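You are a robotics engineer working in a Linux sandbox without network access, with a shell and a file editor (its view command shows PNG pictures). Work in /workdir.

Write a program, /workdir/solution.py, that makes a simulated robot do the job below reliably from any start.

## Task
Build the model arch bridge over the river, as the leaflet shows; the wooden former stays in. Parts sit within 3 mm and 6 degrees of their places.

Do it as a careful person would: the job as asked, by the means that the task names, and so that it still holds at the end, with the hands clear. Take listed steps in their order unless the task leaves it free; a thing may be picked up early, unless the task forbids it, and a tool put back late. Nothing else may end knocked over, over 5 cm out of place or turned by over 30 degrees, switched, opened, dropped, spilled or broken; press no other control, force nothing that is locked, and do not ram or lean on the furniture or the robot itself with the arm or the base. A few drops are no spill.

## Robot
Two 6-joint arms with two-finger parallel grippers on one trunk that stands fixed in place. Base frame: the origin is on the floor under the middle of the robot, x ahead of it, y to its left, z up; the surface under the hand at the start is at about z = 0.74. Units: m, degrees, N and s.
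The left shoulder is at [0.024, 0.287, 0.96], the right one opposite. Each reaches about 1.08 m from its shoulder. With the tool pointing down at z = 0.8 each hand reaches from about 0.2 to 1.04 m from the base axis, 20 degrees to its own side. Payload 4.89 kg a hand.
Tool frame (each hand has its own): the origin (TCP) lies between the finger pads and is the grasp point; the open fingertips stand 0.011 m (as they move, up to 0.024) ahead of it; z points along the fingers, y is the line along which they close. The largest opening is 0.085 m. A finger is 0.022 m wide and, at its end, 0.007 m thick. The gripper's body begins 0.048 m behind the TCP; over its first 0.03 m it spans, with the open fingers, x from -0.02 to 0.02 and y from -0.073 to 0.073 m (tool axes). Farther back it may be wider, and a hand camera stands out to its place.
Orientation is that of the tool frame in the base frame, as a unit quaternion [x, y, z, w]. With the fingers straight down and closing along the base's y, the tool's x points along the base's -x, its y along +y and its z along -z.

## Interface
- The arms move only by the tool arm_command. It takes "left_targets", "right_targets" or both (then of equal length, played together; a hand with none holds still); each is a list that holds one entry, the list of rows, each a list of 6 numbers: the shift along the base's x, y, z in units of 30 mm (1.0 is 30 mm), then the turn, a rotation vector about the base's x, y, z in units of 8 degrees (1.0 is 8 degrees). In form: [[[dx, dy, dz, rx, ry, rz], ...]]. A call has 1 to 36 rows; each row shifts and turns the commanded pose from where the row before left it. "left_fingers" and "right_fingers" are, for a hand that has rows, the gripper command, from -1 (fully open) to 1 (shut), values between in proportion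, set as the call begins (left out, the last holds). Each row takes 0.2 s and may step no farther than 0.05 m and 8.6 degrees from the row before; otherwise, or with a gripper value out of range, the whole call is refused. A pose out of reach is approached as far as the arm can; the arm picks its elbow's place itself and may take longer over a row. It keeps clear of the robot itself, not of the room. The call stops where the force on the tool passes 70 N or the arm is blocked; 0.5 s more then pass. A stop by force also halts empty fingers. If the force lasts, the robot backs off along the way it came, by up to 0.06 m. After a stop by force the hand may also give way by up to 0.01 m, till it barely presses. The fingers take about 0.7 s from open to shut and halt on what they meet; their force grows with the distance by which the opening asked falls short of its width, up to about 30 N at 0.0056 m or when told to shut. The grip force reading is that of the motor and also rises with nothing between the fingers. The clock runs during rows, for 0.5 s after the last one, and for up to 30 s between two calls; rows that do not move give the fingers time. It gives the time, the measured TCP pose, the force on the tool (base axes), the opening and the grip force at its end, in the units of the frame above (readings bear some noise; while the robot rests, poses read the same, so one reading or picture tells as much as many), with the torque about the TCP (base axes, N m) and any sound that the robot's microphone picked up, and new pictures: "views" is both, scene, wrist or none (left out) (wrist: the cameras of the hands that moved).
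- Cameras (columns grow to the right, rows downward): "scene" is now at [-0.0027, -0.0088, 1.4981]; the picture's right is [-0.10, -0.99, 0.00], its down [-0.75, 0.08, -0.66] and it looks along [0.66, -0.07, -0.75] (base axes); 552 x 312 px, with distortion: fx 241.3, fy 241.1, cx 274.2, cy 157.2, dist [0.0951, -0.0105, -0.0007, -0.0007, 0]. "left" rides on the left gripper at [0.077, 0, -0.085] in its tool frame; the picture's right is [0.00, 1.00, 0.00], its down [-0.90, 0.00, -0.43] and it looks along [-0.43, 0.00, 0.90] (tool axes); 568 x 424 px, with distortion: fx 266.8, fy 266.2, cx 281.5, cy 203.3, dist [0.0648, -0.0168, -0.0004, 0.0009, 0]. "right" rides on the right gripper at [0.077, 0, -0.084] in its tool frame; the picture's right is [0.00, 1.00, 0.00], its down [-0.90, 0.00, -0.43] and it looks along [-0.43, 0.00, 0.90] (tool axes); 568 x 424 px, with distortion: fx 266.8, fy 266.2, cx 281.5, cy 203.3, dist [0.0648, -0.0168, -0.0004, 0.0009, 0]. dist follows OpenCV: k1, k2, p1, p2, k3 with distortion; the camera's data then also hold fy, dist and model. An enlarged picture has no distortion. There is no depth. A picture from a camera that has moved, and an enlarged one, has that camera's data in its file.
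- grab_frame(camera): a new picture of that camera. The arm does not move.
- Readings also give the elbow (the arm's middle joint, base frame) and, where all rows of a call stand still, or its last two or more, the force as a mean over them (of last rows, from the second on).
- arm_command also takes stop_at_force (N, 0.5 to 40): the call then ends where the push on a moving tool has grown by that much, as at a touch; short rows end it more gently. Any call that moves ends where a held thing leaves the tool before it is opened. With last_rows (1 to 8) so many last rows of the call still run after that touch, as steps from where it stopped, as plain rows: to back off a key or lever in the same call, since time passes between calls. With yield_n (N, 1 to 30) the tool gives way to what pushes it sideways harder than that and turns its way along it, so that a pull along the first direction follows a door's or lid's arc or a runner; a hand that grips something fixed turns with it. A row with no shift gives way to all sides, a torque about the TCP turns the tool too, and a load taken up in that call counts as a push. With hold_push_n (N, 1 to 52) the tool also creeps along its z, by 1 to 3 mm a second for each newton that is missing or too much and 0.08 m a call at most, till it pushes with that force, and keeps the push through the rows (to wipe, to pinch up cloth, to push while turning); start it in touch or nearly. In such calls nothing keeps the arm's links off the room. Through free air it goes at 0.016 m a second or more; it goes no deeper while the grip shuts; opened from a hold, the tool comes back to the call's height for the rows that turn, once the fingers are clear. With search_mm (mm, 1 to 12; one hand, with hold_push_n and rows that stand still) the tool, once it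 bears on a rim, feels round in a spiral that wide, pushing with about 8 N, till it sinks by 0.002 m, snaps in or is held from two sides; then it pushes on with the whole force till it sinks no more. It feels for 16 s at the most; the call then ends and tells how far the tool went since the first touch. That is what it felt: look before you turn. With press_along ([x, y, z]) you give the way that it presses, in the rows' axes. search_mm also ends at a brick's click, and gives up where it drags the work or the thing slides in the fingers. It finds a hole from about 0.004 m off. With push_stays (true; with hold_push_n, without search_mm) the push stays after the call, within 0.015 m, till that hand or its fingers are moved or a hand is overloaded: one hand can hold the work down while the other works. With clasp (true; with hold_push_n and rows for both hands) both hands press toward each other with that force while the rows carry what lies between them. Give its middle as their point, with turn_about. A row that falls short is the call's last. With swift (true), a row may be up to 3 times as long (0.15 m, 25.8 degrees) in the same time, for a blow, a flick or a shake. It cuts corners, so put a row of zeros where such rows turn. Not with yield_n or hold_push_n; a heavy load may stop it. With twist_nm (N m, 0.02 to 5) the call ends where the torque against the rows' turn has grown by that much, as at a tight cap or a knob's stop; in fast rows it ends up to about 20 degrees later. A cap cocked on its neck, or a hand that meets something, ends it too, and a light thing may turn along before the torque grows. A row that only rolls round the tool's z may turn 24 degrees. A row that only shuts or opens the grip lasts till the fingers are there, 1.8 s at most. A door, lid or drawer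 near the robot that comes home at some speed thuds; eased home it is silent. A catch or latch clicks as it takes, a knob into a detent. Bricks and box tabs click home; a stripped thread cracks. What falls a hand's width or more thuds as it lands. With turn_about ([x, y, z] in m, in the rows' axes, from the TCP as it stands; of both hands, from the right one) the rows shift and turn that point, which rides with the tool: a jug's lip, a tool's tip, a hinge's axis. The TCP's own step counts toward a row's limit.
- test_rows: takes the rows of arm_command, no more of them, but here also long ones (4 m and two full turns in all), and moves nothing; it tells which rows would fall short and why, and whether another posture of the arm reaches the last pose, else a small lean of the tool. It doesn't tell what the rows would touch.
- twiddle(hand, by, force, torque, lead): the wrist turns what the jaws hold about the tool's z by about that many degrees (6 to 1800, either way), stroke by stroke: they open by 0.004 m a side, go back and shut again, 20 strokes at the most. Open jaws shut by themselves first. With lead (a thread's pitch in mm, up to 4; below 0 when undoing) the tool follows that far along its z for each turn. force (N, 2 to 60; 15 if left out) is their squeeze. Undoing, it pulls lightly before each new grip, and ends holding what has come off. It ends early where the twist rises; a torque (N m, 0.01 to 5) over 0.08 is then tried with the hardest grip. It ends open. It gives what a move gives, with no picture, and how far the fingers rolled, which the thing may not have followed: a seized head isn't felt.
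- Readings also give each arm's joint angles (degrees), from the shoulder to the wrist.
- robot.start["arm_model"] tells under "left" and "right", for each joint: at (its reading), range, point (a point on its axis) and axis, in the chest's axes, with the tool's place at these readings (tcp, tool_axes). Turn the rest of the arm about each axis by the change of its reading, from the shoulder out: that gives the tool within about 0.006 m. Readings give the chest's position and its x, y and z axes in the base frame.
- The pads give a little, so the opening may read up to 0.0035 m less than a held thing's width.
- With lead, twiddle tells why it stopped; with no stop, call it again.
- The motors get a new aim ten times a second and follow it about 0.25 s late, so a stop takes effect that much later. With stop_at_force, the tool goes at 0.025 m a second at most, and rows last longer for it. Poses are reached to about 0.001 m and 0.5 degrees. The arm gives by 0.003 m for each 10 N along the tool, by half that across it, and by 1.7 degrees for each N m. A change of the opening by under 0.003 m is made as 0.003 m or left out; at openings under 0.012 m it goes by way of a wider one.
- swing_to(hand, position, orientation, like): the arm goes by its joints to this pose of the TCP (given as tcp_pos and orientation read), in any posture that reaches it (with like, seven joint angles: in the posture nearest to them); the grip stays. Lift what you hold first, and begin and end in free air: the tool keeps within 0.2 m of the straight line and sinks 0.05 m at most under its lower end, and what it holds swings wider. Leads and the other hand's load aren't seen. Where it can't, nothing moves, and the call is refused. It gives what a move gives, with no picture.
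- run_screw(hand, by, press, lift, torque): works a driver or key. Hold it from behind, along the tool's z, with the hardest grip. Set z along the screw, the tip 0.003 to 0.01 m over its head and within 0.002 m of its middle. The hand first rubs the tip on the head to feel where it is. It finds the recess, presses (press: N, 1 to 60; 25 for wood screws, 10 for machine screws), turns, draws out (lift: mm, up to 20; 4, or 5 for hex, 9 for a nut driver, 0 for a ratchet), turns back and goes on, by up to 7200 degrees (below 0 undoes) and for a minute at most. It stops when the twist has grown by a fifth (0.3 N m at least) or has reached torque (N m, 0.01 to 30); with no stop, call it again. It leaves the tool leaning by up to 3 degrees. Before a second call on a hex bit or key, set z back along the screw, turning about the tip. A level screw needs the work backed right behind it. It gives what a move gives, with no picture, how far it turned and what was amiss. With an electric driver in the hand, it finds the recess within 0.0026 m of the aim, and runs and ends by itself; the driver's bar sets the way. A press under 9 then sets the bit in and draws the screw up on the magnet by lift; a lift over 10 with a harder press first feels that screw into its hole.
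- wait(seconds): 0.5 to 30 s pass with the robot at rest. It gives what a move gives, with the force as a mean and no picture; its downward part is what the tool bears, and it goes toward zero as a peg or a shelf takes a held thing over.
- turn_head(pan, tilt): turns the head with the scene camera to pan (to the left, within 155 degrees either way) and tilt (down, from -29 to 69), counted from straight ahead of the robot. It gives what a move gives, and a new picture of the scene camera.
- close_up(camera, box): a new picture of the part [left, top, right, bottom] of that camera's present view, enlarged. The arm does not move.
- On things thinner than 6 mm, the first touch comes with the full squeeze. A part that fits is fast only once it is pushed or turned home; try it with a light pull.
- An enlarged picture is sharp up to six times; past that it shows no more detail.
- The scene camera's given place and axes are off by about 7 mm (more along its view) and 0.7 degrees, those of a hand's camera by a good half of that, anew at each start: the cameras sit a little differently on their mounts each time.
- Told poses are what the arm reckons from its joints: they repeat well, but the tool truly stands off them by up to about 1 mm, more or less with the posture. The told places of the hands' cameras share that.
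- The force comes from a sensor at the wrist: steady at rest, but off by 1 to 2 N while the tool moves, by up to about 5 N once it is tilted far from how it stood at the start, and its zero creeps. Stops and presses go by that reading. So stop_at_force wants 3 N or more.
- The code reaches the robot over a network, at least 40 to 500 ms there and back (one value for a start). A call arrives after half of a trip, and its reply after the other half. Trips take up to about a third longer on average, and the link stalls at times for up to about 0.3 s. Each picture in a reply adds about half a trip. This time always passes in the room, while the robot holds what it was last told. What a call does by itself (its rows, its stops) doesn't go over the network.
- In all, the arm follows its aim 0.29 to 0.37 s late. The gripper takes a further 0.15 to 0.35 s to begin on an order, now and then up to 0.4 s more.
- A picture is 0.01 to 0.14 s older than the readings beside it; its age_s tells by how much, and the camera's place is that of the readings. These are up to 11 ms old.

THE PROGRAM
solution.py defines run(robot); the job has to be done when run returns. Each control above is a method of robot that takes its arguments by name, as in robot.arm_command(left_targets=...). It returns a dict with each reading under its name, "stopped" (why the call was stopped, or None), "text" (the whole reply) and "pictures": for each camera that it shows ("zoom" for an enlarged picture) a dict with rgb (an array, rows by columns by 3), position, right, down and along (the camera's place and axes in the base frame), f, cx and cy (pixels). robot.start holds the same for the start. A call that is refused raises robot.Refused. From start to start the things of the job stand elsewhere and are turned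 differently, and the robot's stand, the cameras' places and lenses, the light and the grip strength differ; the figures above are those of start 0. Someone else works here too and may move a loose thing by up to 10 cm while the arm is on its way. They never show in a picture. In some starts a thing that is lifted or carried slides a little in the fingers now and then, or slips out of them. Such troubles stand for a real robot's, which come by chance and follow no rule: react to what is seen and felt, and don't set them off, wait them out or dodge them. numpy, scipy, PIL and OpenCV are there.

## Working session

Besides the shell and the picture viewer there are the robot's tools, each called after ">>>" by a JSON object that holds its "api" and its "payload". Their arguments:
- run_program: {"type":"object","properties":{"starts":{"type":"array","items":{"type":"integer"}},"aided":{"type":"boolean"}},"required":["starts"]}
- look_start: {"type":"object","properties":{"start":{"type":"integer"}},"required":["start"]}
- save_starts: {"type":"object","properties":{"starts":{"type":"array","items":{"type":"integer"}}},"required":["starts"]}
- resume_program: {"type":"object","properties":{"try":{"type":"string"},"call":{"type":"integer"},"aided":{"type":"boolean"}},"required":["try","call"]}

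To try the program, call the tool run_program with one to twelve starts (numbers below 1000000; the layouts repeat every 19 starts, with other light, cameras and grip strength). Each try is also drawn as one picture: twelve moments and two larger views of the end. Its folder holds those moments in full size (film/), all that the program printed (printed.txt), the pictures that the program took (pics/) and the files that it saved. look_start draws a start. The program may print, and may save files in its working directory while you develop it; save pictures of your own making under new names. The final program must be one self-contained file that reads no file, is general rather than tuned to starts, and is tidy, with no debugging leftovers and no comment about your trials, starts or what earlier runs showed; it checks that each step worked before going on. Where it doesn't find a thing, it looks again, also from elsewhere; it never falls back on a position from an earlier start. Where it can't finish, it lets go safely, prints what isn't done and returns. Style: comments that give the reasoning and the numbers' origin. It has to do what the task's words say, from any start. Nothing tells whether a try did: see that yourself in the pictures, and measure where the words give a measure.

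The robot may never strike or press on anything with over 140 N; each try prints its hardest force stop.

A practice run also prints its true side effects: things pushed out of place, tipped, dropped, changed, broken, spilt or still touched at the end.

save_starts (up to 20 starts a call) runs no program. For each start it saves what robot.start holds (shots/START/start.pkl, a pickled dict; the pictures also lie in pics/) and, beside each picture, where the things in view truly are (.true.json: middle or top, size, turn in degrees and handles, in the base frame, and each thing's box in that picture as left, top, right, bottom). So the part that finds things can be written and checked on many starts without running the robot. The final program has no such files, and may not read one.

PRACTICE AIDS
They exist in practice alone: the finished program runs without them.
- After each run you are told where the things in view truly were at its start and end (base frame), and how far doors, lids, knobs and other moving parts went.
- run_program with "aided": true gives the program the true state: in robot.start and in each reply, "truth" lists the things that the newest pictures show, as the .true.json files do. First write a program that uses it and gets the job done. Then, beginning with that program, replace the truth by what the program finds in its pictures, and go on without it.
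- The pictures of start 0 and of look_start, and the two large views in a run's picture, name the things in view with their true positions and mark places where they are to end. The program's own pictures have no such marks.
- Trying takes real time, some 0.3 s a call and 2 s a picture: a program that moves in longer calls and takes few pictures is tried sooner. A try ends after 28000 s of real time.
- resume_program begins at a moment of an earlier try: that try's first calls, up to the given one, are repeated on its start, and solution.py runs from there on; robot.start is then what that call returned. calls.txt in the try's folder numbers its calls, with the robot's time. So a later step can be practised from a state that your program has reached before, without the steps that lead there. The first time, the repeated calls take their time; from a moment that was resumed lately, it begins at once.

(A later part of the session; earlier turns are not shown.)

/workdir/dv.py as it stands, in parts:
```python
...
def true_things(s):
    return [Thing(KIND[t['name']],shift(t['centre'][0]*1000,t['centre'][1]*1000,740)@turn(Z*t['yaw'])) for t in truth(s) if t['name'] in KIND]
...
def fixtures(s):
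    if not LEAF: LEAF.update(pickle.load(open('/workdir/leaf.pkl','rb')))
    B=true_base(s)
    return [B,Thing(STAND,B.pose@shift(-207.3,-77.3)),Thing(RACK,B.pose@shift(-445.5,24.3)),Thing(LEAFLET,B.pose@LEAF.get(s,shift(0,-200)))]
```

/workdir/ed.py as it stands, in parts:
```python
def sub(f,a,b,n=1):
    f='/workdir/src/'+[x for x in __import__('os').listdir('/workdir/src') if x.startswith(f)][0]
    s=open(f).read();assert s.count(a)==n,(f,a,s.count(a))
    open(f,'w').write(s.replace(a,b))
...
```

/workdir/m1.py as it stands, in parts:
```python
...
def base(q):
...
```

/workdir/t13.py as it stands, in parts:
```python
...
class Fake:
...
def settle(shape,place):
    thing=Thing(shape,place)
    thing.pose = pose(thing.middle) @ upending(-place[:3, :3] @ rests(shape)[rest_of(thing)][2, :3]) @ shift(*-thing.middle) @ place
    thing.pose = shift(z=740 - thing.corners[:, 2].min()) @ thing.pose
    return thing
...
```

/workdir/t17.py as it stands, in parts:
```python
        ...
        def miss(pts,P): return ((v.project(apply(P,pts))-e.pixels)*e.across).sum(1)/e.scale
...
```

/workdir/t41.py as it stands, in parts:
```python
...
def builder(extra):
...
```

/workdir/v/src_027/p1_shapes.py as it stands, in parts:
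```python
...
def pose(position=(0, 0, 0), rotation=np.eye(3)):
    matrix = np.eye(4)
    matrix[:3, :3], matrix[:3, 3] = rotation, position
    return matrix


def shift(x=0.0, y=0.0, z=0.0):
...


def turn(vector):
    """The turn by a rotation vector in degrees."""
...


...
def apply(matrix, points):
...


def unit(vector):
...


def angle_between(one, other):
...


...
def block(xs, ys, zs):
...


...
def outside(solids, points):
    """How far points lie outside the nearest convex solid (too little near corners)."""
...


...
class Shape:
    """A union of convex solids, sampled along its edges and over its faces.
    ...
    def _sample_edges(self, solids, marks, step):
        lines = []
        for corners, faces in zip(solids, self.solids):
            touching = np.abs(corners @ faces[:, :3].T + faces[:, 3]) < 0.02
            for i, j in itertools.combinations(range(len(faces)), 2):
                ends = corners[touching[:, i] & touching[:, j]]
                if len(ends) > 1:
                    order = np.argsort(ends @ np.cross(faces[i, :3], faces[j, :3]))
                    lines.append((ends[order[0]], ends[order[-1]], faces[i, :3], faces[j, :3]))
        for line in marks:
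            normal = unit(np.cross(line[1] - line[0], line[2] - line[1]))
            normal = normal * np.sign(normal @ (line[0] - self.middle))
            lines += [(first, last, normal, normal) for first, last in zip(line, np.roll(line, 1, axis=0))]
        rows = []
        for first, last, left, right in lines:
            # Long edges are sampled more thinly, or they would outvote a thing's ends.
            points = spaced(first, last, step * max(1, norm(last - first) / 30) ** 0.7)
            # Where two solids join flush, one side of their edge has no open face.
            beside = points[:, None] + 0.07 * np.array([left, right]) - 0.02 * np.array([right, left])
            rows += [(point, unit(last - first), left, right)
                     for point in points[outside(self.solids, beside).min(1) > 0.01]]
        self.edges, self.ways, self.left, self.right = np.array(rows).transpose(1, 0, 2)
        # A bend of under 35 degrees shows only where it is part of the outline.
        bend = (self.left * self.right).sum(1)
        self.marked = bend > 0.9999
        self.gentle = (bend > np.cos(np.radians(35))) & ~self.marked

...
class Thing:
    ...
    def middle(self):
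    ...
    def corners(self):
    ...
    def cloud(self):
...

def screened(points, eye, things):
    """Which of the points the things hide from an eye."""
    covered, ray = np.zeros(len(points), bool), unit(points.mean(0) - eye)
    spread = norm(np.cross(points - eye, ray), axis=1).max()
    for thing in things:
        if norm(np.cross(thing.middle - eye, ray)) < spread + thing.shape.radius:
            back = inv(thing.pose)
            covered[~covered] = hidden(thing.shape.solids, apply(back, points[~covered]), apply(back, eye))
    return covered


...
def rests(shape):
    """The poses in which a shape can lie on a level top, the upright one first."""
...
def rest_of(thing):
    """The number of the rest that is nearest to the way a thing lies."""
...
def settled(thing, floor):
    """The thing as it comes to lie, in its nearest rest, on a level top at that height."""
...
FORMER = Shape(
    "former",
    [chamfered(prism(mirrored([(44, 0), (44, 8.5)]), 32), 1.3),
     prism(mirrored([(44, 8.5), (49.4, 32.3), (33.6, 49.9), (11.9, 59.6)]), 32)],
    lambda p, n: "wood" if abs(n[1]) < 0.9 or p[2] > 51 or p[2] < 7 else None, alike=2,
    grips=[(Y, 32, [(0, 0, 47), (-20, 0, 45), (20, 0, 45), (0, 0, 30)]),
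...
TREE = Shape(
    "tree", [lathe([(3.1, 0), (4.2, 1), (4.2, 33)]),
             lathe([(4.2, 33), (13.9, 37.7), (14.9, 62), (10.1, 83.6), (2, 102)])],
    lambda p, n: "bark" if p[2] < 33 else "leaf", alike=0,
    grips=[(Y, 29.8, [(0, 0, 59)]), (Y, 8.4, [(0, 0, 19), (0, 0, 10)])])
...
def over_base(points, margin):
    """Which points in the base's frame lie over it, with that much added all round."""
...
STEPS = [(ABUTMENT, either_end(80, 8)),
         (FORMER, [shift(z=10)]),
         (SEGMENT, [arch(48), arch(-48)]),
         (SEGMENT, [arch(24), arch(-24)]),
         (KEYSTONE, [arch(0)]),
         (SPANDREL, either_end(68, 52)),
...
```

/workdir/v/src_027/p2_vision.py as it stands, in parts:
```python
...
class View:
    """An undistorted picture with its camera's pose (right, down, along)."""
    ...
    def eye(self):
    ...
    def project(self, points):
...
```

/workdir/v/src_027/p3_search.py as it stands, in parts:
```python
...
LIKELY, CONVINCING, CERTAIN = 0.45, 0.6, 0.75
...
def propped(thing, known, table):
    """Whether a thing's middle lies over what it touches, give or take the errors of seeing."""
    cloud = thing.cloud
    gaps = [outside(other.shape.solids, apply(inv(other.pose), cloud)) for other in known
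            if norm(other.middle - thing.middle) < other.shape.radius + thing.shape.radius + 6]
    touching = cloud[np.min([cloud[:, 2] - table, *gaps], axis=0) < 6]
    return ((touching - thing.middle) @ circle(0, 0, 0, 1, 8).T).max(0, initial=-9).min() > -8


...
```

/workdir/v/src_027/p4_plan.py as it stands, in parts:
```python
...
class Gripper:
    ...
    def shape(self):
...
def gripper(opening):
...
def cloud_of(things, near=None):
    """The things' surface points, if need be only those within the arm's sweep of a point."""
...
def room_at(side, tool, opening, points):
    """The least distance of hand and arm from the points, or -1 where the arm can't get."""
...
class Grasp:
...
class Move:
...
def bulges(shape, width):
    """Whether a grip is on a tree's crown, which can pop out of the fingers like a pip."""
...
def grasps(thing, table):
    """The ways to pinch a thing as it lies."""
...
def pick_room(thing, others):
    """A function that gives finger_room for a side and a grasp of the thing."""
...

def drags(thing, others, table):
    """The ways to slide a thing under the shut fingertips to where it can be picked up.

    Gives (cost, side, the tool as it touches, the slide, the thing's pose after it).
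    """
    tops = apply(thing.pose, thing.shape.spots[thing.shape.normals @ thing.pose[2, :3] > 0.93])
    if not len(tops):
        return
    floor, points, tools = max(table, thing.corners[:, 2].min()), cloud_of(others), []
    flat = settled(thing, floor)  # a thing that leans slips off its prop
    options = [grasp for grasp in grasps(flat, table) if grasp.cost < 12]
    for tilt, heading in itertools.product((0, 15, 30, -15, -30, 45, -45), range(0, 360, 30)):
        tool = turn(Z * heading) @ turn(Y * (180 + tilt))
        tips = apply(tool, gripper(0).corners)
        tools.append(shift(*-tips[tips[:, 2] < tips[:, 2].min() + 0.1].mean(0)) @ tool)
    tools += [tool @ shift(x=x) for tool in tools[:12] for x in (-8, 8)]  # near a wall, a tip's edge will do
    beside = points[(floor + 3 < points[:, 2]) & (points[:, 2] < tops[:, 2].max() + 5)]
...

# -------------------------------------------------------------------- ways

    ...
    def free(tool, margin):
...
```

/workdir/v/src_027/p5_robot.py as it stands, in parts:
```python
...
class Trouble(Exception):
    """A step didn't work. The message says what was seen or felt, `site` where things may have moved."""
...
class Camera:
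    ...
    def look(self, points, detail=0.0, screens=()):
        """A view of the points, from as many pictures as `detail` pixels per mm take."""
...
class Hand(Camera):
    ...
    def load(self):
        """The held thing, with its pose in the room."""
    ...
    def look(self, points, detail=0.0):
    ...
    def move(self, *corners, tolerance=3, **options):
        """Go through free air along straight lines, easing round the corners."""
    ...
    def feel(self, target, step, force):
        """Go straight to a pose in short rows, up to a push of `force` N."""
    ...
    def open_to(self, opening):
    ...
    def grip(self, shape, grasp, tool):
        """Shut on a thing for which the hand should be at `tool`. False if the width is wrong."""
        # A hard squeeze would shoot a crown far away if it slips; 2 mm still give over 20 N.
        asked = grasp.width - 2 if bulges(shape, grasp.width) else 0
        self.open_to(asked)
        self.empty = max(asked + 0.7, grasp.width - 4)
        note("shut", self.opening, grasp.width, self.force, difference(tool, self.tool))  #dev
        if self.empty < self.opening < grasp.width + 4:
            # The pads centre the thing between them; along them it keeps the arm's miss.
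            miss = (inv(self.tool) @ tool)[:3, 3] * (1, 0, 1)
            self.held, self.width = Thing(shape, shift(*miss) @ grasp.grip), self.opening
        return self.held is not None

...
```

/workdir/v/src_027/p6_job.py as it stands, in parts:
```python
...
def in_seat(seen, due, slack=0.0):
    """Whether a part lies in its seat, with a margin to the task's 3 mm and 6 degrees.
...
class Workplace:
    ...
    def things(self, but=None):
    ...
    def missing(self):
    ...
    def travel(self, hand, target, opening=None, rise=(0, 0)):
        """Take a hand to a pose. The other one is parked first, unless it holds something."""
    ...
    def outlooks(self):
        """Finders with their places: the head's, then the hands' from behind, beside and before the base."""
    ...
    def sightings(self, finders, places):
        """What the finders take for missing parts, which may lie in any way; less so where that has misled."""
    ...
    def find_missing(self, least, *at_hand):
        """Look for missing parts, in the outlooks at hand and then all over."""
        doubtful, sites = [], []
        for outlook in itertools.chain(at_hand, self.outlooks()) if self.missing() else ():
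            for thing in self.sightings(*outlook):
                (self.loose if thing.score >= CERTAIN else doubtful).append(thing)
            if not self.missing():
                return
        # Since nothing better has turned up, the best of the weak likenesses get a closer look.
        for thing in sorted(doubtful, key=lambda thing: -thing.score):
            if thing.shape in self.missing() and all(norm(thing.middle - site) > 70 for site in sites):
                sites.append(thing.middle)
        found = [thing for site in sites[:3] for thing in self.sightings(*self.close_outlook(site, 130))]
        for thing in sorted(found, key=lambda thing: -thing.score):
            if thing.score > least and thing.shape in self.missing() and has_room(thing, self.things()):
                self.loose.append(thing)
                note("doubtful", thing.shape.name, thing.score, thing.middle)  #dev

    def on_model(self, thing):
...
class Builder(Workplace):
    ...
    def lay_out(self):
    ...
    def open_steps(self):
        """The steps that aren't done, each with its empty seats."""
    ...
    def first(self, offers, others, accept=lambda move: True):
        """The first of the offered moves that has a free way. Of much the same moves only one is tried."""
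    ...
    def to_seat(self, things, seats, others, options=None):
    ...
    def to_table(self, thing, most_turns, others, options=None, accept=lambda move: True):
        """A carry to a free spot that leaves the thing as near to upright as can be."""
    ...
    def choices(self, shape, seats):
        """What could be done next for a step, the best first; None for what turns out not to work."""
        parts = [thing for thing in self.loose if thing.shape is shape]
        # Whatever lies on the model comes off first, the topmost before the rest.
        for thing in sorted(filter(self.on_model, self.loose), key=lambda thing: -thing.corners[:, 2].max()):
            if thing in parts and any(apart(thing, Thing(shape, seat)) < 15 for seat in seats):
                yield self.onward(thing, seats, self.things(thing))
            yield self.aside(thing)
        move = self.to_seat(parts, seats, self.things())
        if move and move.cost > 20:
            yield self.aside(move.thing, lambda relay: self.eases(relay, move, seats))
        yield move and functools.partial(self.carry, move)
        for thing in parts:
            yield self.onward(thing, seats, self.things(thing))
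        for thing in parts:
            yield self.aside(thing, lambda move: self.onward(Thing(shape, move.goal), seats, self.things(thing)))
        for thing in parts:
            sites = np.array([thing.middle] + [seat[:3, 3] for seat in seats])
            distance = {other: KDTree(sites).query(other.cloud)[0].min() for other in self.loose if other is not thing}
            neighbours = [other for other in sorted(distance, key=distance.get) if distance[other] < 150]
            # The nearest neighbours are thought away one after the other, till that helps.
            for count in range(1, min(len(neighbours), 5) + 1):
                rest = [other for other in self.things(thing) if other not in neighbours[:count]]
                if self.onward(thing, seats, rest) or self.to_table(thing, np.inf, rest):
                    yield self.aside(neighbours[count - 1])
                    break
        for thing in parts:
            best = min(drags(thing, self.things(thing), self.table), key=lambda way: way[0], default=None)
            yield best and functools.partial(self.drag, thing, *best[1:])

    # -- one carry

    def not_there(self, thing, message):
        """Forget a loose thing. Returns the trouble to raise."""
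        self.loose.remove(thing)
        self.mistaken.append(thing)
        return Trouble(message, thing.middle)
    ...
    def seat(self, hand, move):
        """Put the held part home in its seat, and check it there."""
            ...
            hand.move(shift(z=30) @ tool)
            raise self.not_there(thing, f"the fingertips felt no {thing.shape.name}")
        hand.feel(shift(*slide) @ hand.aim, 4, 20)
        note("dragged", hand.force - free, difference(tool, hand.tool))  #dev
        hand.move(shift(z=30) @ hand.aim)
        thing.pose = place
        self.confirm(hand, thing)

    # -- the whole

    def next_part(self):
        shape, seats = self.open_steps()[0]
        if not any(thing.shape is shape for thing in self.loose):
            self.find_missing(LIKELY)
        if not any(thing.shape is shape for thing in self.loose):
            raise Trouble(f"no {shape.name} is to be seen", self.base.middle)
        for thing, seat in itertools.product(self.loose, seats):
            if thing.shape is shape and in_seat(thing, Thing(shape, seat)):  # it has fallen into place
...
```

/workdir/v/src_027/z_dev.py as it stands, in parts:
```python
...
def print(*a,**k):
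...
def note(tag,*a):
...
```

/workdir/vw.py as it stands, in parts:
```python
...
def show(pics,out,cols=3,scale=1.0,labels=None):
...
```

```bash
cd /workdir && cat > phys.py <<'EOF'
# phys.py : one rigid body falling among static things (implicit penalty contacts), for offline planner tests
from t13 import *
@functools.lru_cache(None)
def body(shape):
    lo,hi=shape.corners.min(0),shape.corners.max(0);P=block(*[np.arange(a+.7,b,1.5) for a,b in zip(lo,hi)]);P=P[outside(shape.solids,P)<0]
    c=P.mean(0);Q=P-c;I=np.eye(3)*(Q**2).sum(1).mean()-Q.T@Q/len(Q)
    return c,I
@functools.lru_cache(None)
def probes(shape):
    P=np.vstack([shape.corners,shape.edges]);_,k=np.unique((P/(3 if shape is not TREE else 4)).round(),axis=0,return_index=True)
    return np.vstack([shape.corners if shape is not TREE else shape.corners[::2],P[k]])
def inside(solids,P,m):
    for F in solids:
        H=P@F[:,:3].T+F[:,3];j=H.argmax(1);d=H[np.arange(len(P)),j];k=np.flatnonzero(d<m)
        if len(k): yield k,d[k],F[j[k],:3]
def fall(thing,others,v=np.zeros(6),steps=700,dt=.002,mu=.5,pusher=None,table=740):
    sh=thing.shape;c,I=body(sh);R=thing.pose[:3,:3].copy();x=apply(thing.pose,c);v=np.array(v,float);P0=probes(sh);calm=0
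    O=[(o,inv(o.pose),apply(o.pose,probes(o.shape)),o.corners.min(0)-3,o.corners.max(0)+3,np.zeros(3)) for o in others]
    for s in range(steps):
        T=pose(x-R@c,R);P=apply(T,P0);lo,hi=P.min(0)-3,P.max(0)+3;m=min(2.5,.3+dt*(norm(v[:3])+norm(v[3:])*sh.radius))
        C=[];k=np.flatnonzero(P[:,2]<table+m)
        if len(k): C.append((P[k],P[k,2]-table,np.tile(Z,(len(k),1)),np.zeros((len(k),3))))
        extra=[]
        if pusher:
            o,u=pusher(s*dt)
            if o: extra=[(o,inv(o.pose),apply(o.pose,probes(o.shape)),o.corners.min(0)-3,o.corners.max(0)+3,u)];calm=0
        for o,back,Q,a,b,u in O+extra:
            if (a>hi).any() or (b<lo).any(): continue
            p=P[((P>a)&(P<b)).all(1)]
            for k,d,n in inside(o.shape.solids,apply(back,p),m): C.append((p[k],d,n@o.pose[:3,:3].T,np.tile(u,(len(k),1))))
            q=Q[((Q>lo)&(Q<hi)).all(1)]
            for k,d,n in inside(sh.solids,(q-T[:3,3])@R,m): C.append((q[k],d,-n@R.T,np.tile(u,(len(k),1))))
        Iw=R@I@R.T;M=np.eye(6);M[3:,3:]=Iw;rhs=M@v+dt*np.r_[0,0,-9810,-np.cross(v[3:],Iw@v[3:])];w=np.linalg.solve(M,rhs)
        if C:
            p,d,n,u=(np.concatenate(z) for z in zip(*C));r=p-x;J=np.zeros((len(p),3,6));J[:,:,:3]=np.eye(3)
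            J[:,0,4]=r[:,2];J[:,0,5]=-r[:,1];J[:,1,3]=-r[:,2];J[:,1,5]=r[:,0];J[:,2,3]=r[:,1];J[:,2,4]=-r[:,0]
            Jn=np.einsum('ni,nij->nj',n,J);Jt=J-n[:,:,None]*Jn[:,None];un=(u*n).sum(1);ut=u-un[:,None]*n;K=3e5;ct=np.zeros(len(p));d=np.maximum(d,-.15)
            for it in range(9):
                act=d+dt*(Jn@w-un)<0
                if it>2: fn=K*(-(d+dt*(Jn@w-un))).clip(0);ct=mu*fn/np.maximum(norm(Jt@w-ut,axis=1),.3)
                A=M+dt*dt*K*Jn[act].T@Jn[act]+dt*np.einsum('n,nij,nik->jk',ct,Jt,Jt)
                w=np.linalg.solve(A,rhs+dt*K*Jn[act].T@(-d[act]+dt*un[act])+dt*np.einsum('n,nij,ni->j',ct,Jt,ut))
        v=w;x=x+dt*v[:3];R=cv2.Rodrigues(v[3:]*dt)[0]@R
        calm=calm+1 if norm(v[:3])+norm(v[3:])*sh.radius<2 else 0
        if calm>25: break
    return Thing(sh,pose(x-R@c,R))
ORDER=[(sh,k,j) for k,(sh,se) in enumerate(STEPS) for j in range(len(se))]
def scene(layout,stage):
    fx=fixtures(layout);b=Builder(Fake());b.base=fx[0];b.fixtures=fx;b.loose=true_things(layout);b.lay_out()
    for sh,k,j in ORDER[:stage]:
        b.loose.remove(next(t for t in b.loose if t.shape is sh));b.built.append(Thing(sh,b.steps[k][1][j]))
    sh,k,j=ORDER[stage];return b,next(t for t in b.loose if t.shape is sh),b.steps[k][1][j]
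def gap(t,others):
    return min(min(outside(o.shape.solids,apply(inv(o.pose),t.cloud)).min(),outside(t.shape.solids,apply(inv(t.pose),o.cloud)).min()) for o in others if norm(o.middle-t.middle)<o.shape.radius+t.shape.radius+500)
def lean(t):
    up=t.pose[2,:3]
    if not t.shape.alike: up=np.array([-norm(up[:2]),0,up[2]])
    return angle_between(up,rests(t.shape)[rest_of(t)][2,:3])
if __name__=='__main__':
    seed,n=map(int,sys.argv[1:3]);rng=np.random.default_rng(seed);out=[];t0=time.time();tot=0
    while len(out)<n:
        L,S=int(rng.integers(19)),int(rng.integers(15));b,t,seat=scene(L,S);others=b.things(t);way=(seat[:3,3]-t.pose[:3,3])*(1,1,0)
        share=rng.uniform(0,1)**1.5;d=Thing(t.shape,shift(*way*share+rng.normal(0,15,3)*(1,1,0))@t.pose);m=d.middle
        d.pose=pose(m)@turn(Z*rng.normal(0,60*share+5))@turn(rng.normal(0,14,3))@shift(*-m)@d.pose
        if over_base(apply(inv(b.base.pose),d.middle[None]),0)[0] and rng.random()<.6: continue
        d.pose=shift(z=20)@d.pose
        while gap(d,others)<10 or d.corners[:,2].min()<750: d.pose=shift(z=10)@d.pose
        d.pose=shift(z=rng.uniform(0,40))@d.pose
        f=fall(d,others,np.r_[unit(way)*rng.uniform(0,250)+rng.normal(0,60,3),rng.normal(0,4,3)],steps=1200);tot+=1;g=gap(f,others)
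        if g<10 and g>-1.5 and -420<apply(inv(b.base.pose),f.middle)[0]<330: out.append((L,S,f.pose))
    pickle.dump(out,open(f'v/falls{seed}.pkl','wb'));print(len(out),'of',tot,time.time()-t0)
EOF
(timeout 560 python3 phys.py 1 40 &  timeout 560 python3 phys.py 2 40; wait)
```

```text
40 of 62 12.652012586593628
40 of 80 18.45032501220703
```

```bash
cd /workdir && cat > t44.py <<'EOF'
# t44.py seed:idx ... : draw fallen states
from phys import *
def render(b,t,az=20):
    eye=t.middle+330*unit(np.array([-np.cos(np.radians(az))*.7,np.sin(np.radians(az))*.7,1]));al=unit(t.middle-eye);r=unit(np.cross(al,Z))
    v=View(np.zeros((300,400,3)),pose(eye,np.c_[r,np.cross(al,r),al]),420,(200,150));im=np.full((300,400,3),235,np.uint8);polys=[]
    T=[x for x in b.things(t) if norm(x.middle-t.middle)<x.shape.radius+230]+[t];zb=np.full((300,400),1e9);g=np.dstack(np.meshgrid(np.arange(400),np.arange(300)));rays=np.c_[((g-v.centre)/v.f).reshape(-1,2),np.ones(120000)]@v.camera[:3,:3].T
    for x in T:
        col=np.array((255,60,60) if x is t else (120,190,120) if x in b.fixtures else (130,130,230) if x in b.built else (220,190,110));e=apply(inv(x.pose),eye);u=v.project(x.corners);k=np.flatnonzero(((g>=u.min(0))&(g<=u.max(0))).all(-1));d=rays[k]@x.pose[:3,:3]
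        for F in x.shape.solids:
            den=d@F[:,:3].T+1e-12;s=-(F[:,:3]@e+F[:,3])/den;a=np.where(den<0,s,-1e9);j=a.argmax(1);a=a.max(1);hit=(a<np.where(den>0,s,1e9).min(1))&(a>0)&(a<zb.flat[k])
            zb.flat[k[hit]]=a[hit];im.reshape(-1,3)[k[hit]]=(col*(.6+.4*(F[j[hit],:3]@x.pose[:3,:3].T@unit(np.array([-.3,.5,.8])))[:,None])).astype(np.uint8)
    return im
def state(key):
    seed,i=key.split(':');L,S,P=pickle.load(open(f'v/falls{seed}.pkl','rb'))[int(i)];b,t,seat=scene(L,S);t.pose=P.copy();return b,t
if __name__=='__main__':
    S=[state(k) for k in sys.argv[1:]];show([render(*s) for s in S],'v/o.png',4,.8,[f'{k} {t.shape.name[:6]} l{lean(t):.0f}' for k,(b,t) in zip(sys.argv[1:],S)])
EOF
python3 t44.py 1:{0..15}; (python3 phys.py 3 250 & python3 phys.py 4 250; wait)
```

```text
250 of 405 74.59677290916443
250 of 448 82.03882098197937
```

View /workdir/v/o.png

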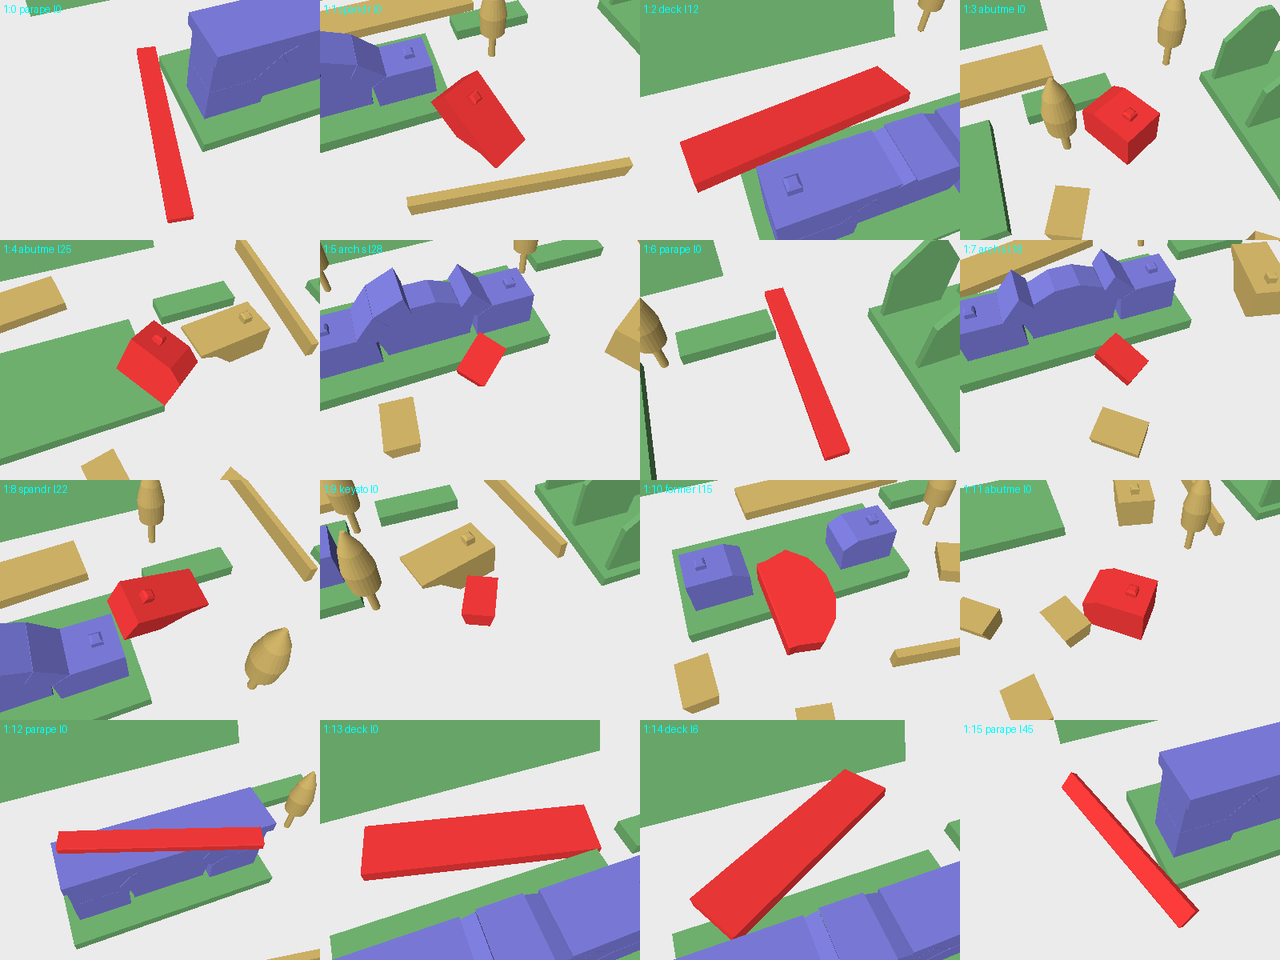

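```bash
cd /workdir && cat > t45.py <<'EOF'
# t45.py seed a b | seed:idx ... : planner on simulated falls, till the part is seated
from t44 import *
def resettle(b):
    for t in b.loose:
        if lean(t)>1 or t.corners[:,2].min()>742: t.pose=fall(t,b.things(t)).pose
def pushed(b,t,tool,slide):
    sh=gripper(0).shape;L=norm(slide);u=unit(slide)*100
    def pusher(s):
        if s*100>L: return None,None
        return Thing(FINGERS,shift(*u*s)@tool),u
    t.pose=fall(t,b.things(t),steps=int(L/100/.002)+500,pusher=pusher).pose
FINGERS=Shape('f',gripper(0).parts[:4],lambda p,n:None)
def play(key,verbose=False):
    b,t=state(key);n=len(b.built);o=[];shape=t.shape;l0=lean(t);r0=rest_of(t);on=b.on_model(t);t0=time.time()
    b.loose=[x for x in b.loose if x is t or x.shape is not shape] if os.environ.get('ONLY','1')=='1' else b.loose
    res='LONG'
    for k in range(9):
        seats=b.open_steps()[0][1];part=next(x for x in b.loose if x.shape is shape)
        if any(in_seat(part,Thing(shape,s)) for s in seats): res='ok';break
        a=next(filter(None,b.choices(shape,seats)),None)
        if not a: res='DEAD';break
        f=a.func.__name__
        if f=='hand_over':
            x,side,give,op,place,take=a.args;b.loose.remove(x);o.append('HO');h=b.hands[-side];h.aim=place@inv(take.grip);opt=[Grasp(None,take.grip,take.width)],[(0,-side)];T=Thing(x.shape,place)
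            m=b.to_seat([T],seats,b.things(),opt) or b.to_table(T,np.inf,b.things(),opt)
            if not m: res='NOPUT';break
        elif f=='drag':
            x=a.args[0];x.pose=a.args[-1];o.append('drag'+('' if x.shape is shape else '-'+x.shape.name[:4]));x.pose=fall(x,b.things(x)).pose;resettle(b);continue
        elif f=='push':
            x,side,tool,slide=a.args;p=x.middle;pushed(b,x,tool,slide);o.append('push'+('' if x.shape is shape else '-'+x.shape.name[:4])+f'{norm(slide):.0f}/{norm(x.middle-p):.0f}');resettle(b);b.setbacks+=1;continue
        else: m=a.args[0];b.loose.remove(m.thing)
        if any(m.goal is x for x in seats): res='ok';o.append(f'seat{m.cost:.0f}');break
        x=settle(m.thing.shape,m.put@m.grasp.grip);b.loose.append(x);o.append('table'+('' if x.shape is shape else '-'+x.shape.name[:4]));resettle(b)
    print(key,res,shape.name[-7:].strip(),f'r{r0} l{l0:.0f}','ON' if on else '-',*o,f'{time.time()-t0:.0f}s',flush=True);return b
if __name__=='__main__':
    for key in (sys.argv[1:] if ':' in sys.argv[1] else [f'{sys.argv[1]}:{i}' for i in range(int(sys.argv[2]),int(sys.argv[3]))]): play(key)
EOF
(python3 t45.py 3 0 250 > v/f3.txt 2>&1 & python3 t45.py 4 0 250 > v/f4.txt 2>&1; wait); cat v/f3.txt v/f4.txt | awk '{c[$3" "$2]++} END{for(k in c) print k,c[k]}' | sort
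```

```text
Still running in the background as job /tmp/bash_jobs.1000/55eab9e3ff76 (pid 3239).
```

```bash
cd /workdir && wc -l v/f3.txt v/f4.txt; cat v/f3.txt v/f4.txt | awk '{c[$3" "$2]++} END{for(k in c) print k,c[k]}' | sort; grep -hv " ok " v/f3.txt v/f4.txt
```

```text
  130 v/f3.txt
  137 v/f4.txt
  267 total
butment ok 43
deck DEAD 1
deck ok 30
eystone ok 16
former DEAD 1
former ok 19
pandrel DEAD 1
pandrel ok 25
parapet DEAD 1
parapet ok 32
segment DEAD 1
segment ok 65
tree ok 32
3:11 DEAD former r0 l46 ON table-span 2s
3:53 DEAD parapet r0 l44 - 0s
3:95 DEAD deck r2 l25 ON 2s
4:58 DEAD pandrel r4 l4 - table-tree 14s
4:120 DEAD segment r1 l3 - 29s
```

```bash
cd /workdir && wc -l v/f3.txt v/f4.txt; grep -hv " ok " v/f3.txt v/f4.txt; cat v/f3.txt v/f4.txt | awk '{t=$NF+0; if(t>60) print}'; python3 t44.py $(grep -hv " ok " v/f3.txt v/f4.txt | cut -d' ' -f1)
```

```text
  249 v/f3.txt
  244 v/f4.txt
  493 total
3:11 DEAD former r0 l46 ON table-span 2s
3:53 DEAD parapet r0 l44 - 0s
3:95 DEAD deck r2 l25 ON 2s
3:205 DEAD pandrel r4 l2 ON 10s
4:58 DEAD pandrel r4 l4 - table-tree 14s
4:120 DEAD segment r1 l3 - 29s
4:143 DEAD pandrel r1 l39 ON table-tree 4s
3:35 ok eystone r3 l16 ON table-tree drag table seat11 70s
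3:86 ok tree r1 l7 ON drag table table seat3 145s
3:140 ok parapet r3 l0 ON drag HO seat9 138s
3:199 ok tree r1 l20 ON table table seat2 76s
4:3 ok tree r1 l7 - table table seat2 83s
4:45 ok former r4 l3 ON drag table table seat12 102s
4:57 ok deck r0 l0 ON drag seat4 113s
4:179 ok parapet r3 l0 ON drag HO seat9 109s
4:219 ok deck r0 l16 ON drag table seat2 136s
```

View /workdir/v/o.png

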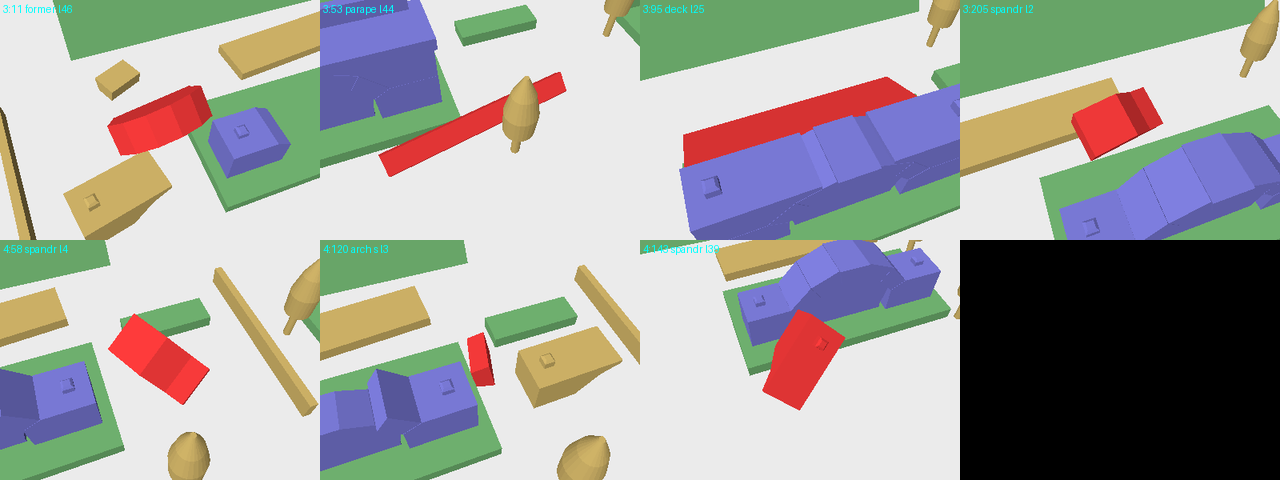

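```bash
cd /workdir
cat ed.py; cat > /tmp/e1.py <<'EOF'
import sys;sys.path.insert(0,'/workdir')
from ed import *
sub('p4','''def drags(thing, others, table):''','''@functools.lru_cache(None)
def shut_hands():
    """Poses of the shut hand with its fingertips at the origin, the upright ones first."""
    tools = []
    for tilt, heading in itertools.product((0, 15, 30, -15, -30, 45, -45), range(0, 360, 30)):
        tool = turn(Z * heading) @ turn(Y * (180 + tilt))
        tips = apply(tool, gripper(0).corners)
        tools.append(shift(*-tips[tips[:, 2] < tips[:, 2].min() + 0.1].mean(0)) @ tool)
    return tools


def can_sweep(side, tool, slide, points):
    """Whether the shut hand has room to come down to a pose, slide from there and rise."""
    return all(room_at(side, shift(*offset) @ tool, 0, points) > 4.5
               for offset in (0 * Z, 45 * Z, slide / 2, slide, slide + 45 * Z))


def free_slides(thing, points):
    """The slides, every 30 degrees from its length, that take a thing no closer to the points than it is."""
    lengthwise = unit(max(thing.pose[:2, 0], thing.pose[:2, 2], key=norm))

    def gap(slide):
        return outside(thing.shape.solids, apply(inv(thing.pose), points - slide)).min(initial=8)

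    for heading in range(0, 360, 30):
        slides = np.outer((10, 20, 30, 45, 60, 80, 100), turn(Z * heading)[:3, :2] @ lengthwise)
        yield from itertools.takewhile(lambda slide: gap(slide) > gap(0) - 1, slides)


def drags(thing, others, table):''')
s=open('/workdir/src/p4_plan.py').read()
a=s.index("    floor, points, tools = max(table, thing.corners");b=s.index("# -------------------------------------------------------------------- ways")
s=s[:a]+'''    floor, points = max(table, thing.corners[:, 2].min()), cloud_of(others)
    flat = settled(thing, floor)  # a thing that leans slips off its prop
    options = sorted((grasp for grasp in grasps(flat, table) if grasp.cost < 12), key=lambda grasp: grasp.cost)
    # Near a wall, a tip's edge will do.
    tools = shut_hands() + [tool @ shift(x=x) for tool in shut_hands()[:12] for x in (-8, 8)]
    for slide in free_slides(flat, points[(floor + 3 < points[:, 2]) & (points[:, 2] < tops[:, 2].max() + 5)]):
        # Drawn from its middle, or from a point ahead of it, a thing doesn't turn.
        misses = [norm((tops - thing.middle - lead * unit(slide))[:, :2], axis=1) for lead in (0, 40, 80)]
        touches = [tops[miss.argmin()] for miss in misses if miss is misses[0] or miss.min() < 5]
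        room = pick_room(Thing(thing.shape, shift(*slide) @ flat.pose), others)
        picks = ((grasp.cost, room(side, Grasp(shift(*slide) @ grasp.tool, grasp.grip, grasp.width)))
                 for grasp in options for side in (1, -1))
        pick = next((cost + free[0] for cost, free in picks if free), None)
        usable = ((side, shift(*touch) @ tool) for tool in tools for touch in touches for side in (1, -1)
                  if can_sweep(side, shift(*touch) @ tool, slide, points))
        choice = pick is not None and next(usable, None)
        if choice:
            yield pick + norm(slide) / 30, *choice, slide, shift(*slide) @ flat.pose


def pushes(thing, others, table):
    """The ways to shove a thing with the shut fingertips, first those that leave it most in the open.

    Gives (side, the tool as it stands behind the thing, the tool's slide).
    """
    points, own, floor = cloud_of(others), thing.cloud, max(table, thing.corners[:, 2].min())
    nearest = KDTree(points)

    def crowding(slide):
        return (50 - nearest.query(own[::5] + slide)[0]).clip(0).mean() + norm(slide) / 15

    # The last 10 mm of a free slide are kept in hand, since a shoved thing may turn or tip.
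    slides = [slide - 10 * unit(slide) for slide in free_slides(thing, points[points[:, 2] > floor + 3])]
    for slide in sorted((slide for slide in slides if norm(slide) > 15), key=crowding):
        way, tips = unit(slide), []
        # Low down and in line with its middle, a thing is least likely to tip or turn.
        for height, aside in sorted(itertools.product((4, 10, 17, 25, 33, 42), (0, -12, 12, -30, 30, -70, 70)),
                                    key=lambda spot: spot[0] + abs(spot[1])):
            tip = np.r_[thing.middle[:2], floor + height] + aside * np.cross(Z, way)
            ahead = own[(abs((own - tip) @ np.cross(Z, way)) < 8) & (own[:, 2] > tip[2] + 4)]
            if len(ahead):  # the shut fingers are 28 mm thick, and start 6 mm clear
                tips.append(tip + way * (((ahead - tip) @ way).min() - 20))
        for tool, tip, side in itertools.product(shut_hands(), tips, (1, -1)):
            tool = shift(*tip) @ tool
            if can_sweep(side, tool, 0 * way, own) and can_sweep(side, tool, slide + 9 * way, points):
                yield side, tool, slide + 9 * way
                break


'''+s[b:]
open('/workdir/src/p4_plan.py','w').write(s)
sub('p6','''            yield best and functools.partial(self.drag, thing, *best[1:])
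''','''            yield best and functools.partial(self.drag, thing, *best[1:])
        # Where a shove leaves a thing can't be foreseen, so it waits till the parts have been seen anew.
        # It goes for a part itself, or else for what the part leans on.
        props = [other for other in self.loose if other not in parts and any(touching(other, part) for part in parts)]
        for thing in parts + props if self.setbacks > 1 else ():
            ways = list(itertools.islice(pushes(thing, self.things(thing), self.table), self.setbacks - 1))
            yield ways and functools.partial(self.push, thing, *ways[-1])
''')
sub('p1','''def screened(points, eye, things):''','''def touching(one, other):
    """Whether two things touch, give or take the errors of seeing."""
    return outside(one.shape.solids, apply(inv(one.pose), other.cloud)).min() < 4


def screened(points, eye, things):''')
sub('p3','''    touching = cloud[np.min([cloud[:, 2] - table, *gaps], axis=0) < 6]
    return ((touching - thing.middle)''','''    contacts = cloud[np.min([cloud[:, 2] - table, *gaps], axis=0) < 6]
    return ((contacts - thing.middle)''')
sub('p1','''            touching = np.abs(corners @ faces[:, :3].T + faces[:, 3]) < 0.02
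''','''            on_face = np.abs(corners @ faces[:, :3].T + faces[:, 3]) < 0.02
''')
sub('p1','ends = corners[touching[:, i] & touching[:, j]]','ends = corners[on_face[:, i] & on_face[:, j]]')
sub('p6','''    # -- the whole
''','''    def push(self, thing, side, tool, slide):
        """Shove a thing with the shut fingertips; it then has to be found again."""
        hand = self.hands[side]
        note("push", thing.shape.name, hand.name, tool[:3, 3], tool[:3, 2], slide)  #dev
        self.travel(hand, shift(z=45) @ tool, 0)
        if not hand.feel(tool, 4, 8):
            hand.feel(shift(*slide) @ tool, 4, 8)  # a loose part slides at under 2 N
            hand.play([shift(*-3 * unit(slide)) @ hand.aim])
        hand.move(shift(z=45) @ hand.aim)
        self.loose.remove(thing)
        raise Trouble(f"the {thing.shape.name} had to be shoved clear", thing.middle + slide)

    # -- the whole
''')
EOF
python3 /tmp/e1.py; sed -i "s/    res='LONG'/    res='LONG';b.setbacks=1/; s/        if not a: res='DEAD';break/        if not a and b.setbacks<4: b.setbacks+=1;o.append('none');continue\n        if not a: res='DEAD';break/; s/for k in range(9)/for k in range(12)/" t45.py
python3 - <<'EOF'
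s=open('/workdir/t44.py').read()
s=s.replace("def state(key):\n","def state(key):\n    if key=='83:0':\n        import t41;f=t41.Thing(FORMER,pickle.load(open('v/former83.pkl','rb')));return t41.builder([f]),f\n")
open('/workdir/t44.py','w').write(s)
EOF
(python3 t45.py 83:0 3:11 3:53 3:95 & python3 t45.py 3:205 4:58 4:120 4:143; wait)
```

```text
def sub(f,a,b,n=1):
    f='/workdir/src/'+[x for x in __import__('os').listdir('/workdir/src') if x.startswith(f)][0]
    s=open(f).read();assert s.count(a)==n,(f,a,s.count(a))
    open(f,'w').write(s.replace(a,b))
def cut(f,a,b,new):
    "replace from the start of a up to the start of b"
    f='/workdir/src/'+[x for x in __import__('os').listdir('/workdir/src') if x.startswith(f)][0]
    s=open(f).read();assert s.count(a)==1,(a,s.count(a));i=s.index(a);j=s.index(b,i+1) if b else len(s)
    open(f,'w').write(s[:i]+new+s[j:])
83:0 ok former r0 l37 - none push44/30 seat4 19s
3:11 ok former r0 l46 ON table-span none push59/46 table-span table seat17 22s
3:205 ok pandrel r4 l2 ON none push-deck29/5 push-deck29/11 push59/52 table table seat6 43s
3:53 ok parapet r0 l44 - none push99/90 HO seat9 3s
4:58 ok pandrel r4 l4 - table-tree none push59/48 table table seat3 30s
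4:120 ok segment r1 l3 - none push99/81 table seat6 75s
4:143 ok pandrel r1 l39 ON table-tree none push59/5 table seat4 12s
3:95 ok deck r2 l25 ON none push99/70 HO seat1 122s
```

```bash
cd /workdir && cat > exp2.py <<'EOF'
import numpy as np
def run(robot):
    h='right'
    def go(rows,asked=None):
        k={h+'_fingers':float(np.clip(1-asked/42.6,-1,1))} if asked is not None else {}
        r=robot.arm_command(**{h+'_targets':[rows]},**k)
        return f"{r[h+'_opening']*1000:.1f}/{r[h+'_finger_force']:.0f}N"+('!' if r['stopped'] else '')
    Z=[[0]*6]
    for asked in (27.8,27.8,26.8,26,25,24,0,27.8):
        print(asked,go(Z*4,asked),*[go(Z) for _ in range(6)],'| open',go(Z*4,43.8),flush=True)
EOF
cp exp2.py solution.py; sed -n '655,663p' runs/031_start83/calls.txt
```

```text
655 1745.1 s arm_command
656 1746.6 s arm_command
657 1746.7 s close_up
658 1748.1 s arm_command
659 1750.8 s arm_command
660 1753.1 s arm_command
661 1754.7 s arm_command
662 1756.8 s arm_command
663 1763.6 s arm_command
```

>>> {"api": "resume_program", "payload": {"try": "031_start83", "call": 659, "aided": true}}

```text
start 83: the program ran to its end; ended at 1830 s after 64 calls; force stops 0; side effects: none; picture: runs/032_start83/film.png
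truly, at the start (base frame, m): brick abutment middle [0.72, 0.208, 0.765], turned 175.0 degrees; curved brick spandrel middle [0.798, 0.182, 0.763], turned 102.0 degrees; brick abutment middle [0.621, -0.129, 0.765], turned 165.0 degrees; curved brick spandrel middle [0.721, -0.121, 0.763], turned 141.0 degrees; wooden arch former middle [0.883, 0.171, 0.77], turned -86.0 degrees; brick arch segment middle [0.693, 0.009, 0.749], turned 17.0 degrees; brick arch segment middle [0.609, 0.019, 0.749], turned -49.0 degrees; brick arch segment middle [0.944, 0.143, 0.749], turned -155.0 degrees; brick arch segment middle [0.602, 0.147, 0.749], turned 57.0 degrees; keystone middle [0.761, -0.274, 0.749], turned -37.0 degrees; road deck middle [0.938, -0.109, 0.746], turned -85.0 degrees; parapet wall middle [0.845, 0.272, 0.751], turned 5.0 degrees; parapet wall middle [0.733, -0.343, 0.751], turned -7.0 degrees; model poplar tree middle [0.962, -0.28, 0.791], turned 89.0 degrees; model poplar tree middle [0.514, -0.102, 0.791], turned 137.0 degrees; plastered partition middle [0.711, -0.433, 0.79], turned -90.0 degrees
truly, at the end (base frame, m): brick abutment middle [0.806, -0.11, 0.773], turned -90.0 degrees; curved brick spandrel middle [0.806, 0.038, 0.815], turned 90.0 degrees; brick abutment middle [0.806, 0.05, 0.773], turned 90.0 degrees; curved brick spandrel middle [0.806, -0.098, 0.815], turned -90.0 degrees; wooden arch former middle [0.806, -0.03, 0.78], turned 90.0 degrees; brick arch segment middle [0.806, 0.018, 0.797], turned 90.0 degrees; brick arch segment middle [0.806, -0.078, 0.797], turned -90.0 degrees; brick arch segment middle [0.806, -0.003, 0.813], turned -90.0 degrees; brick arch segment middle [0.805, -0.057, 0.813], turned -90.0 degrees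; keystone middle [0.806, -0.031, 0.819], turned 90.0 degrees; road deck middle [0.805, -0.03, 0.834], turned -90.0 degrees; parapet wall middle [0.785, -0.03, 0.846], turned 90.0 degrees; parapet wall middle [0.825, -0.03, 0.846], turned 90.0 degrees; model poplar tree middle [0.952, -0.293, 0.754], turned -16.0 degrees; model poplar tree middle [0.859, 0.062, 0.795], turned -103.0 degrees; ridge beam middle [0.921, -0.485, 0.747], turned -90.0 degrees
27.8 30.8/2N! 32.8/2N! 29.6/36N 32.0/1N! 29.6/36N 29.6/3N! 29.6/36N | open 43.6/0N
27.8 29.6/4N! 29.6/36N 29.6/4N! 29.6/36N 33.5/2N! 29.6/36N 29.6/5N! | open 44.0/0N
26.8 29.6/18N 29.6/18N 29.6/18N 29.6/18N 29.6/18N 29.6/18N 29.6/18N | open 44.4/0N
26 29.6/18N 29.6/18N 29.6/18N 29.6/18N 29.6/19N 29.6/19N 29.6/18N | open 44.0/0N
25 29.6/18N 29.6/18N 29.6/18N 29.6/18N 29.6/18N 29.6/18N 29.6/19N | open 44.4/0N
24 29.6/22N 29.6/22N 29.6/22N 29.6/22N 29.6/22N 29.6/22N 29.6/22N | open 44.0/0N
0 29.6/37N 29.6/38N 29.6/38N 29.6/38N 29.6/38N 29.6/38N 29.6/38N | open 43.6/0N
27.8 30.0/4N! 29.6/36N 29.6/4N! 29.6/36N 29.6/13N! 29.6/36N 29.6/16N! | open 43.6/0N
```

```bash
cd /workdir && cat > /tmp/e2.py <<'EOF'
import sys;sys.path.insert(0,'/workdir')
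from ed import *
sub('p5','''        # A hard squeeze would shoot a crown far away if it slips; 2 mm still give over 20 N.
        asked = grasp.width - 2 if bulges(shape, grasp.width) else 0
        self.open_to(asked)
        self.empty = max(asked + 0.7, grasp.width - 4)
''','''        # Jaws that are told to shut would shoot a crown far away if it slips. A squeeze of 4.5 mm gives
        # about 20 N and is well over the 3 mm that is the jaws' least step; under that they chatter.
        asked = grasp.width - 4.5 if bulges(shape, grasp.width) else 0
        self.open_to(asked)
        self.empty = max(asked + 2, grasp.width - 4)
''')
sub('p1','apply(inv(one.pose), other.cloud)).min() < 4','apply(inv(one.pose), other.cloud)).min() < 6')
sub('p6','''        for outlook in itertools.chain(at_hand, self.outlooks()) if self.missing() else ():
            for thing in self.sightings(*outlook):
                (self.loose if thing.score >= CERTAIN else doubtful).append(thing)
''','''        for finders, places in itertools.chain(at_hand, self.outlooks()) if self.missing() else ():
            for thing in self.sightings(finders, places):
                # In only two views, a known thing's edges can pass for another that lies on it.
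                borrowed = len(finders) < 3 and any(touching(other, thing) for other in self.things())
                (self.loose if thing.score >= CERTAIN and not borrowed else doubtful).append(thing)
''')
sub('p6','''        # Since nothing better has turned up, the best of the weak likenesses get a closer look.''','''        # Since nothing better has turned up, the best of the doubtful ones get a closer look.''')
EOF
python3 /tmp/e2.py; grep -n "resume" src/z_dev.py | cut -c1-160; grep -n "stock\|mounts" runs/031_start83/log.txt | head -8 | cut -c1-260
```

```text
9:    _N['robot']=robot;_N['rng']=np.random.default_rng((0 if INJECT.get('resume') else int(robot.start['pictures']['scene']['rgb'].sum()))+INJECT.get('seed',0)
49:if INJECT.get('resume'):
53:        R,n=INJECT['resume'];d='/workdir/runs/'+R;st=dict(_N['robot'].wait(seconds=.5));st['pictures']={c:_N['robot'].grab_frame(camera=c)['pictures'][c] for
12:[33 117s 60r] mounts [-2.51 -1.82  4.31 -0.71 -0.15  0.13  1.9  -1.99 -0.67 -0.47  0.05 -0.11  0.   -0.74 -0.17  0.34  0.11  0.21 -0.08] 0.95 [817.3  -30.05 746.58] 90.00
25:[78 229s 155r] stock #19 grey [133.29 121.97 120.26] site [817.3  -30.05 739.83] 4 15
26:[78 229s 155r] stock #20 grey [135.97 120.87 117.78] site [817.3  -30.05 739.83] 4 15
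27:[78 229s 155r] stock #21 grey [143.84 131.69 126.5 ] site [817.3  -30.05 739.83] 4 15
98:[191 493s 353r] stock #48 grey [135.97 120.87 117.78] site [621.82 127.4  739.83] 4 9
99:[191 493s 353r] stock #49 grey [133.29 121.97 120.26] site [621.82 127.4  739.83] 4 9
100:[191 493s 353r] stock #50 grey [143.84 131.69 126.5 ] site [621.82 127.4  739.83] 4 9
111:[205 533s 386r] stock #52 grey [133.29 121.97 120.26] site [817.3  -30.05 739.83] 4 10
```

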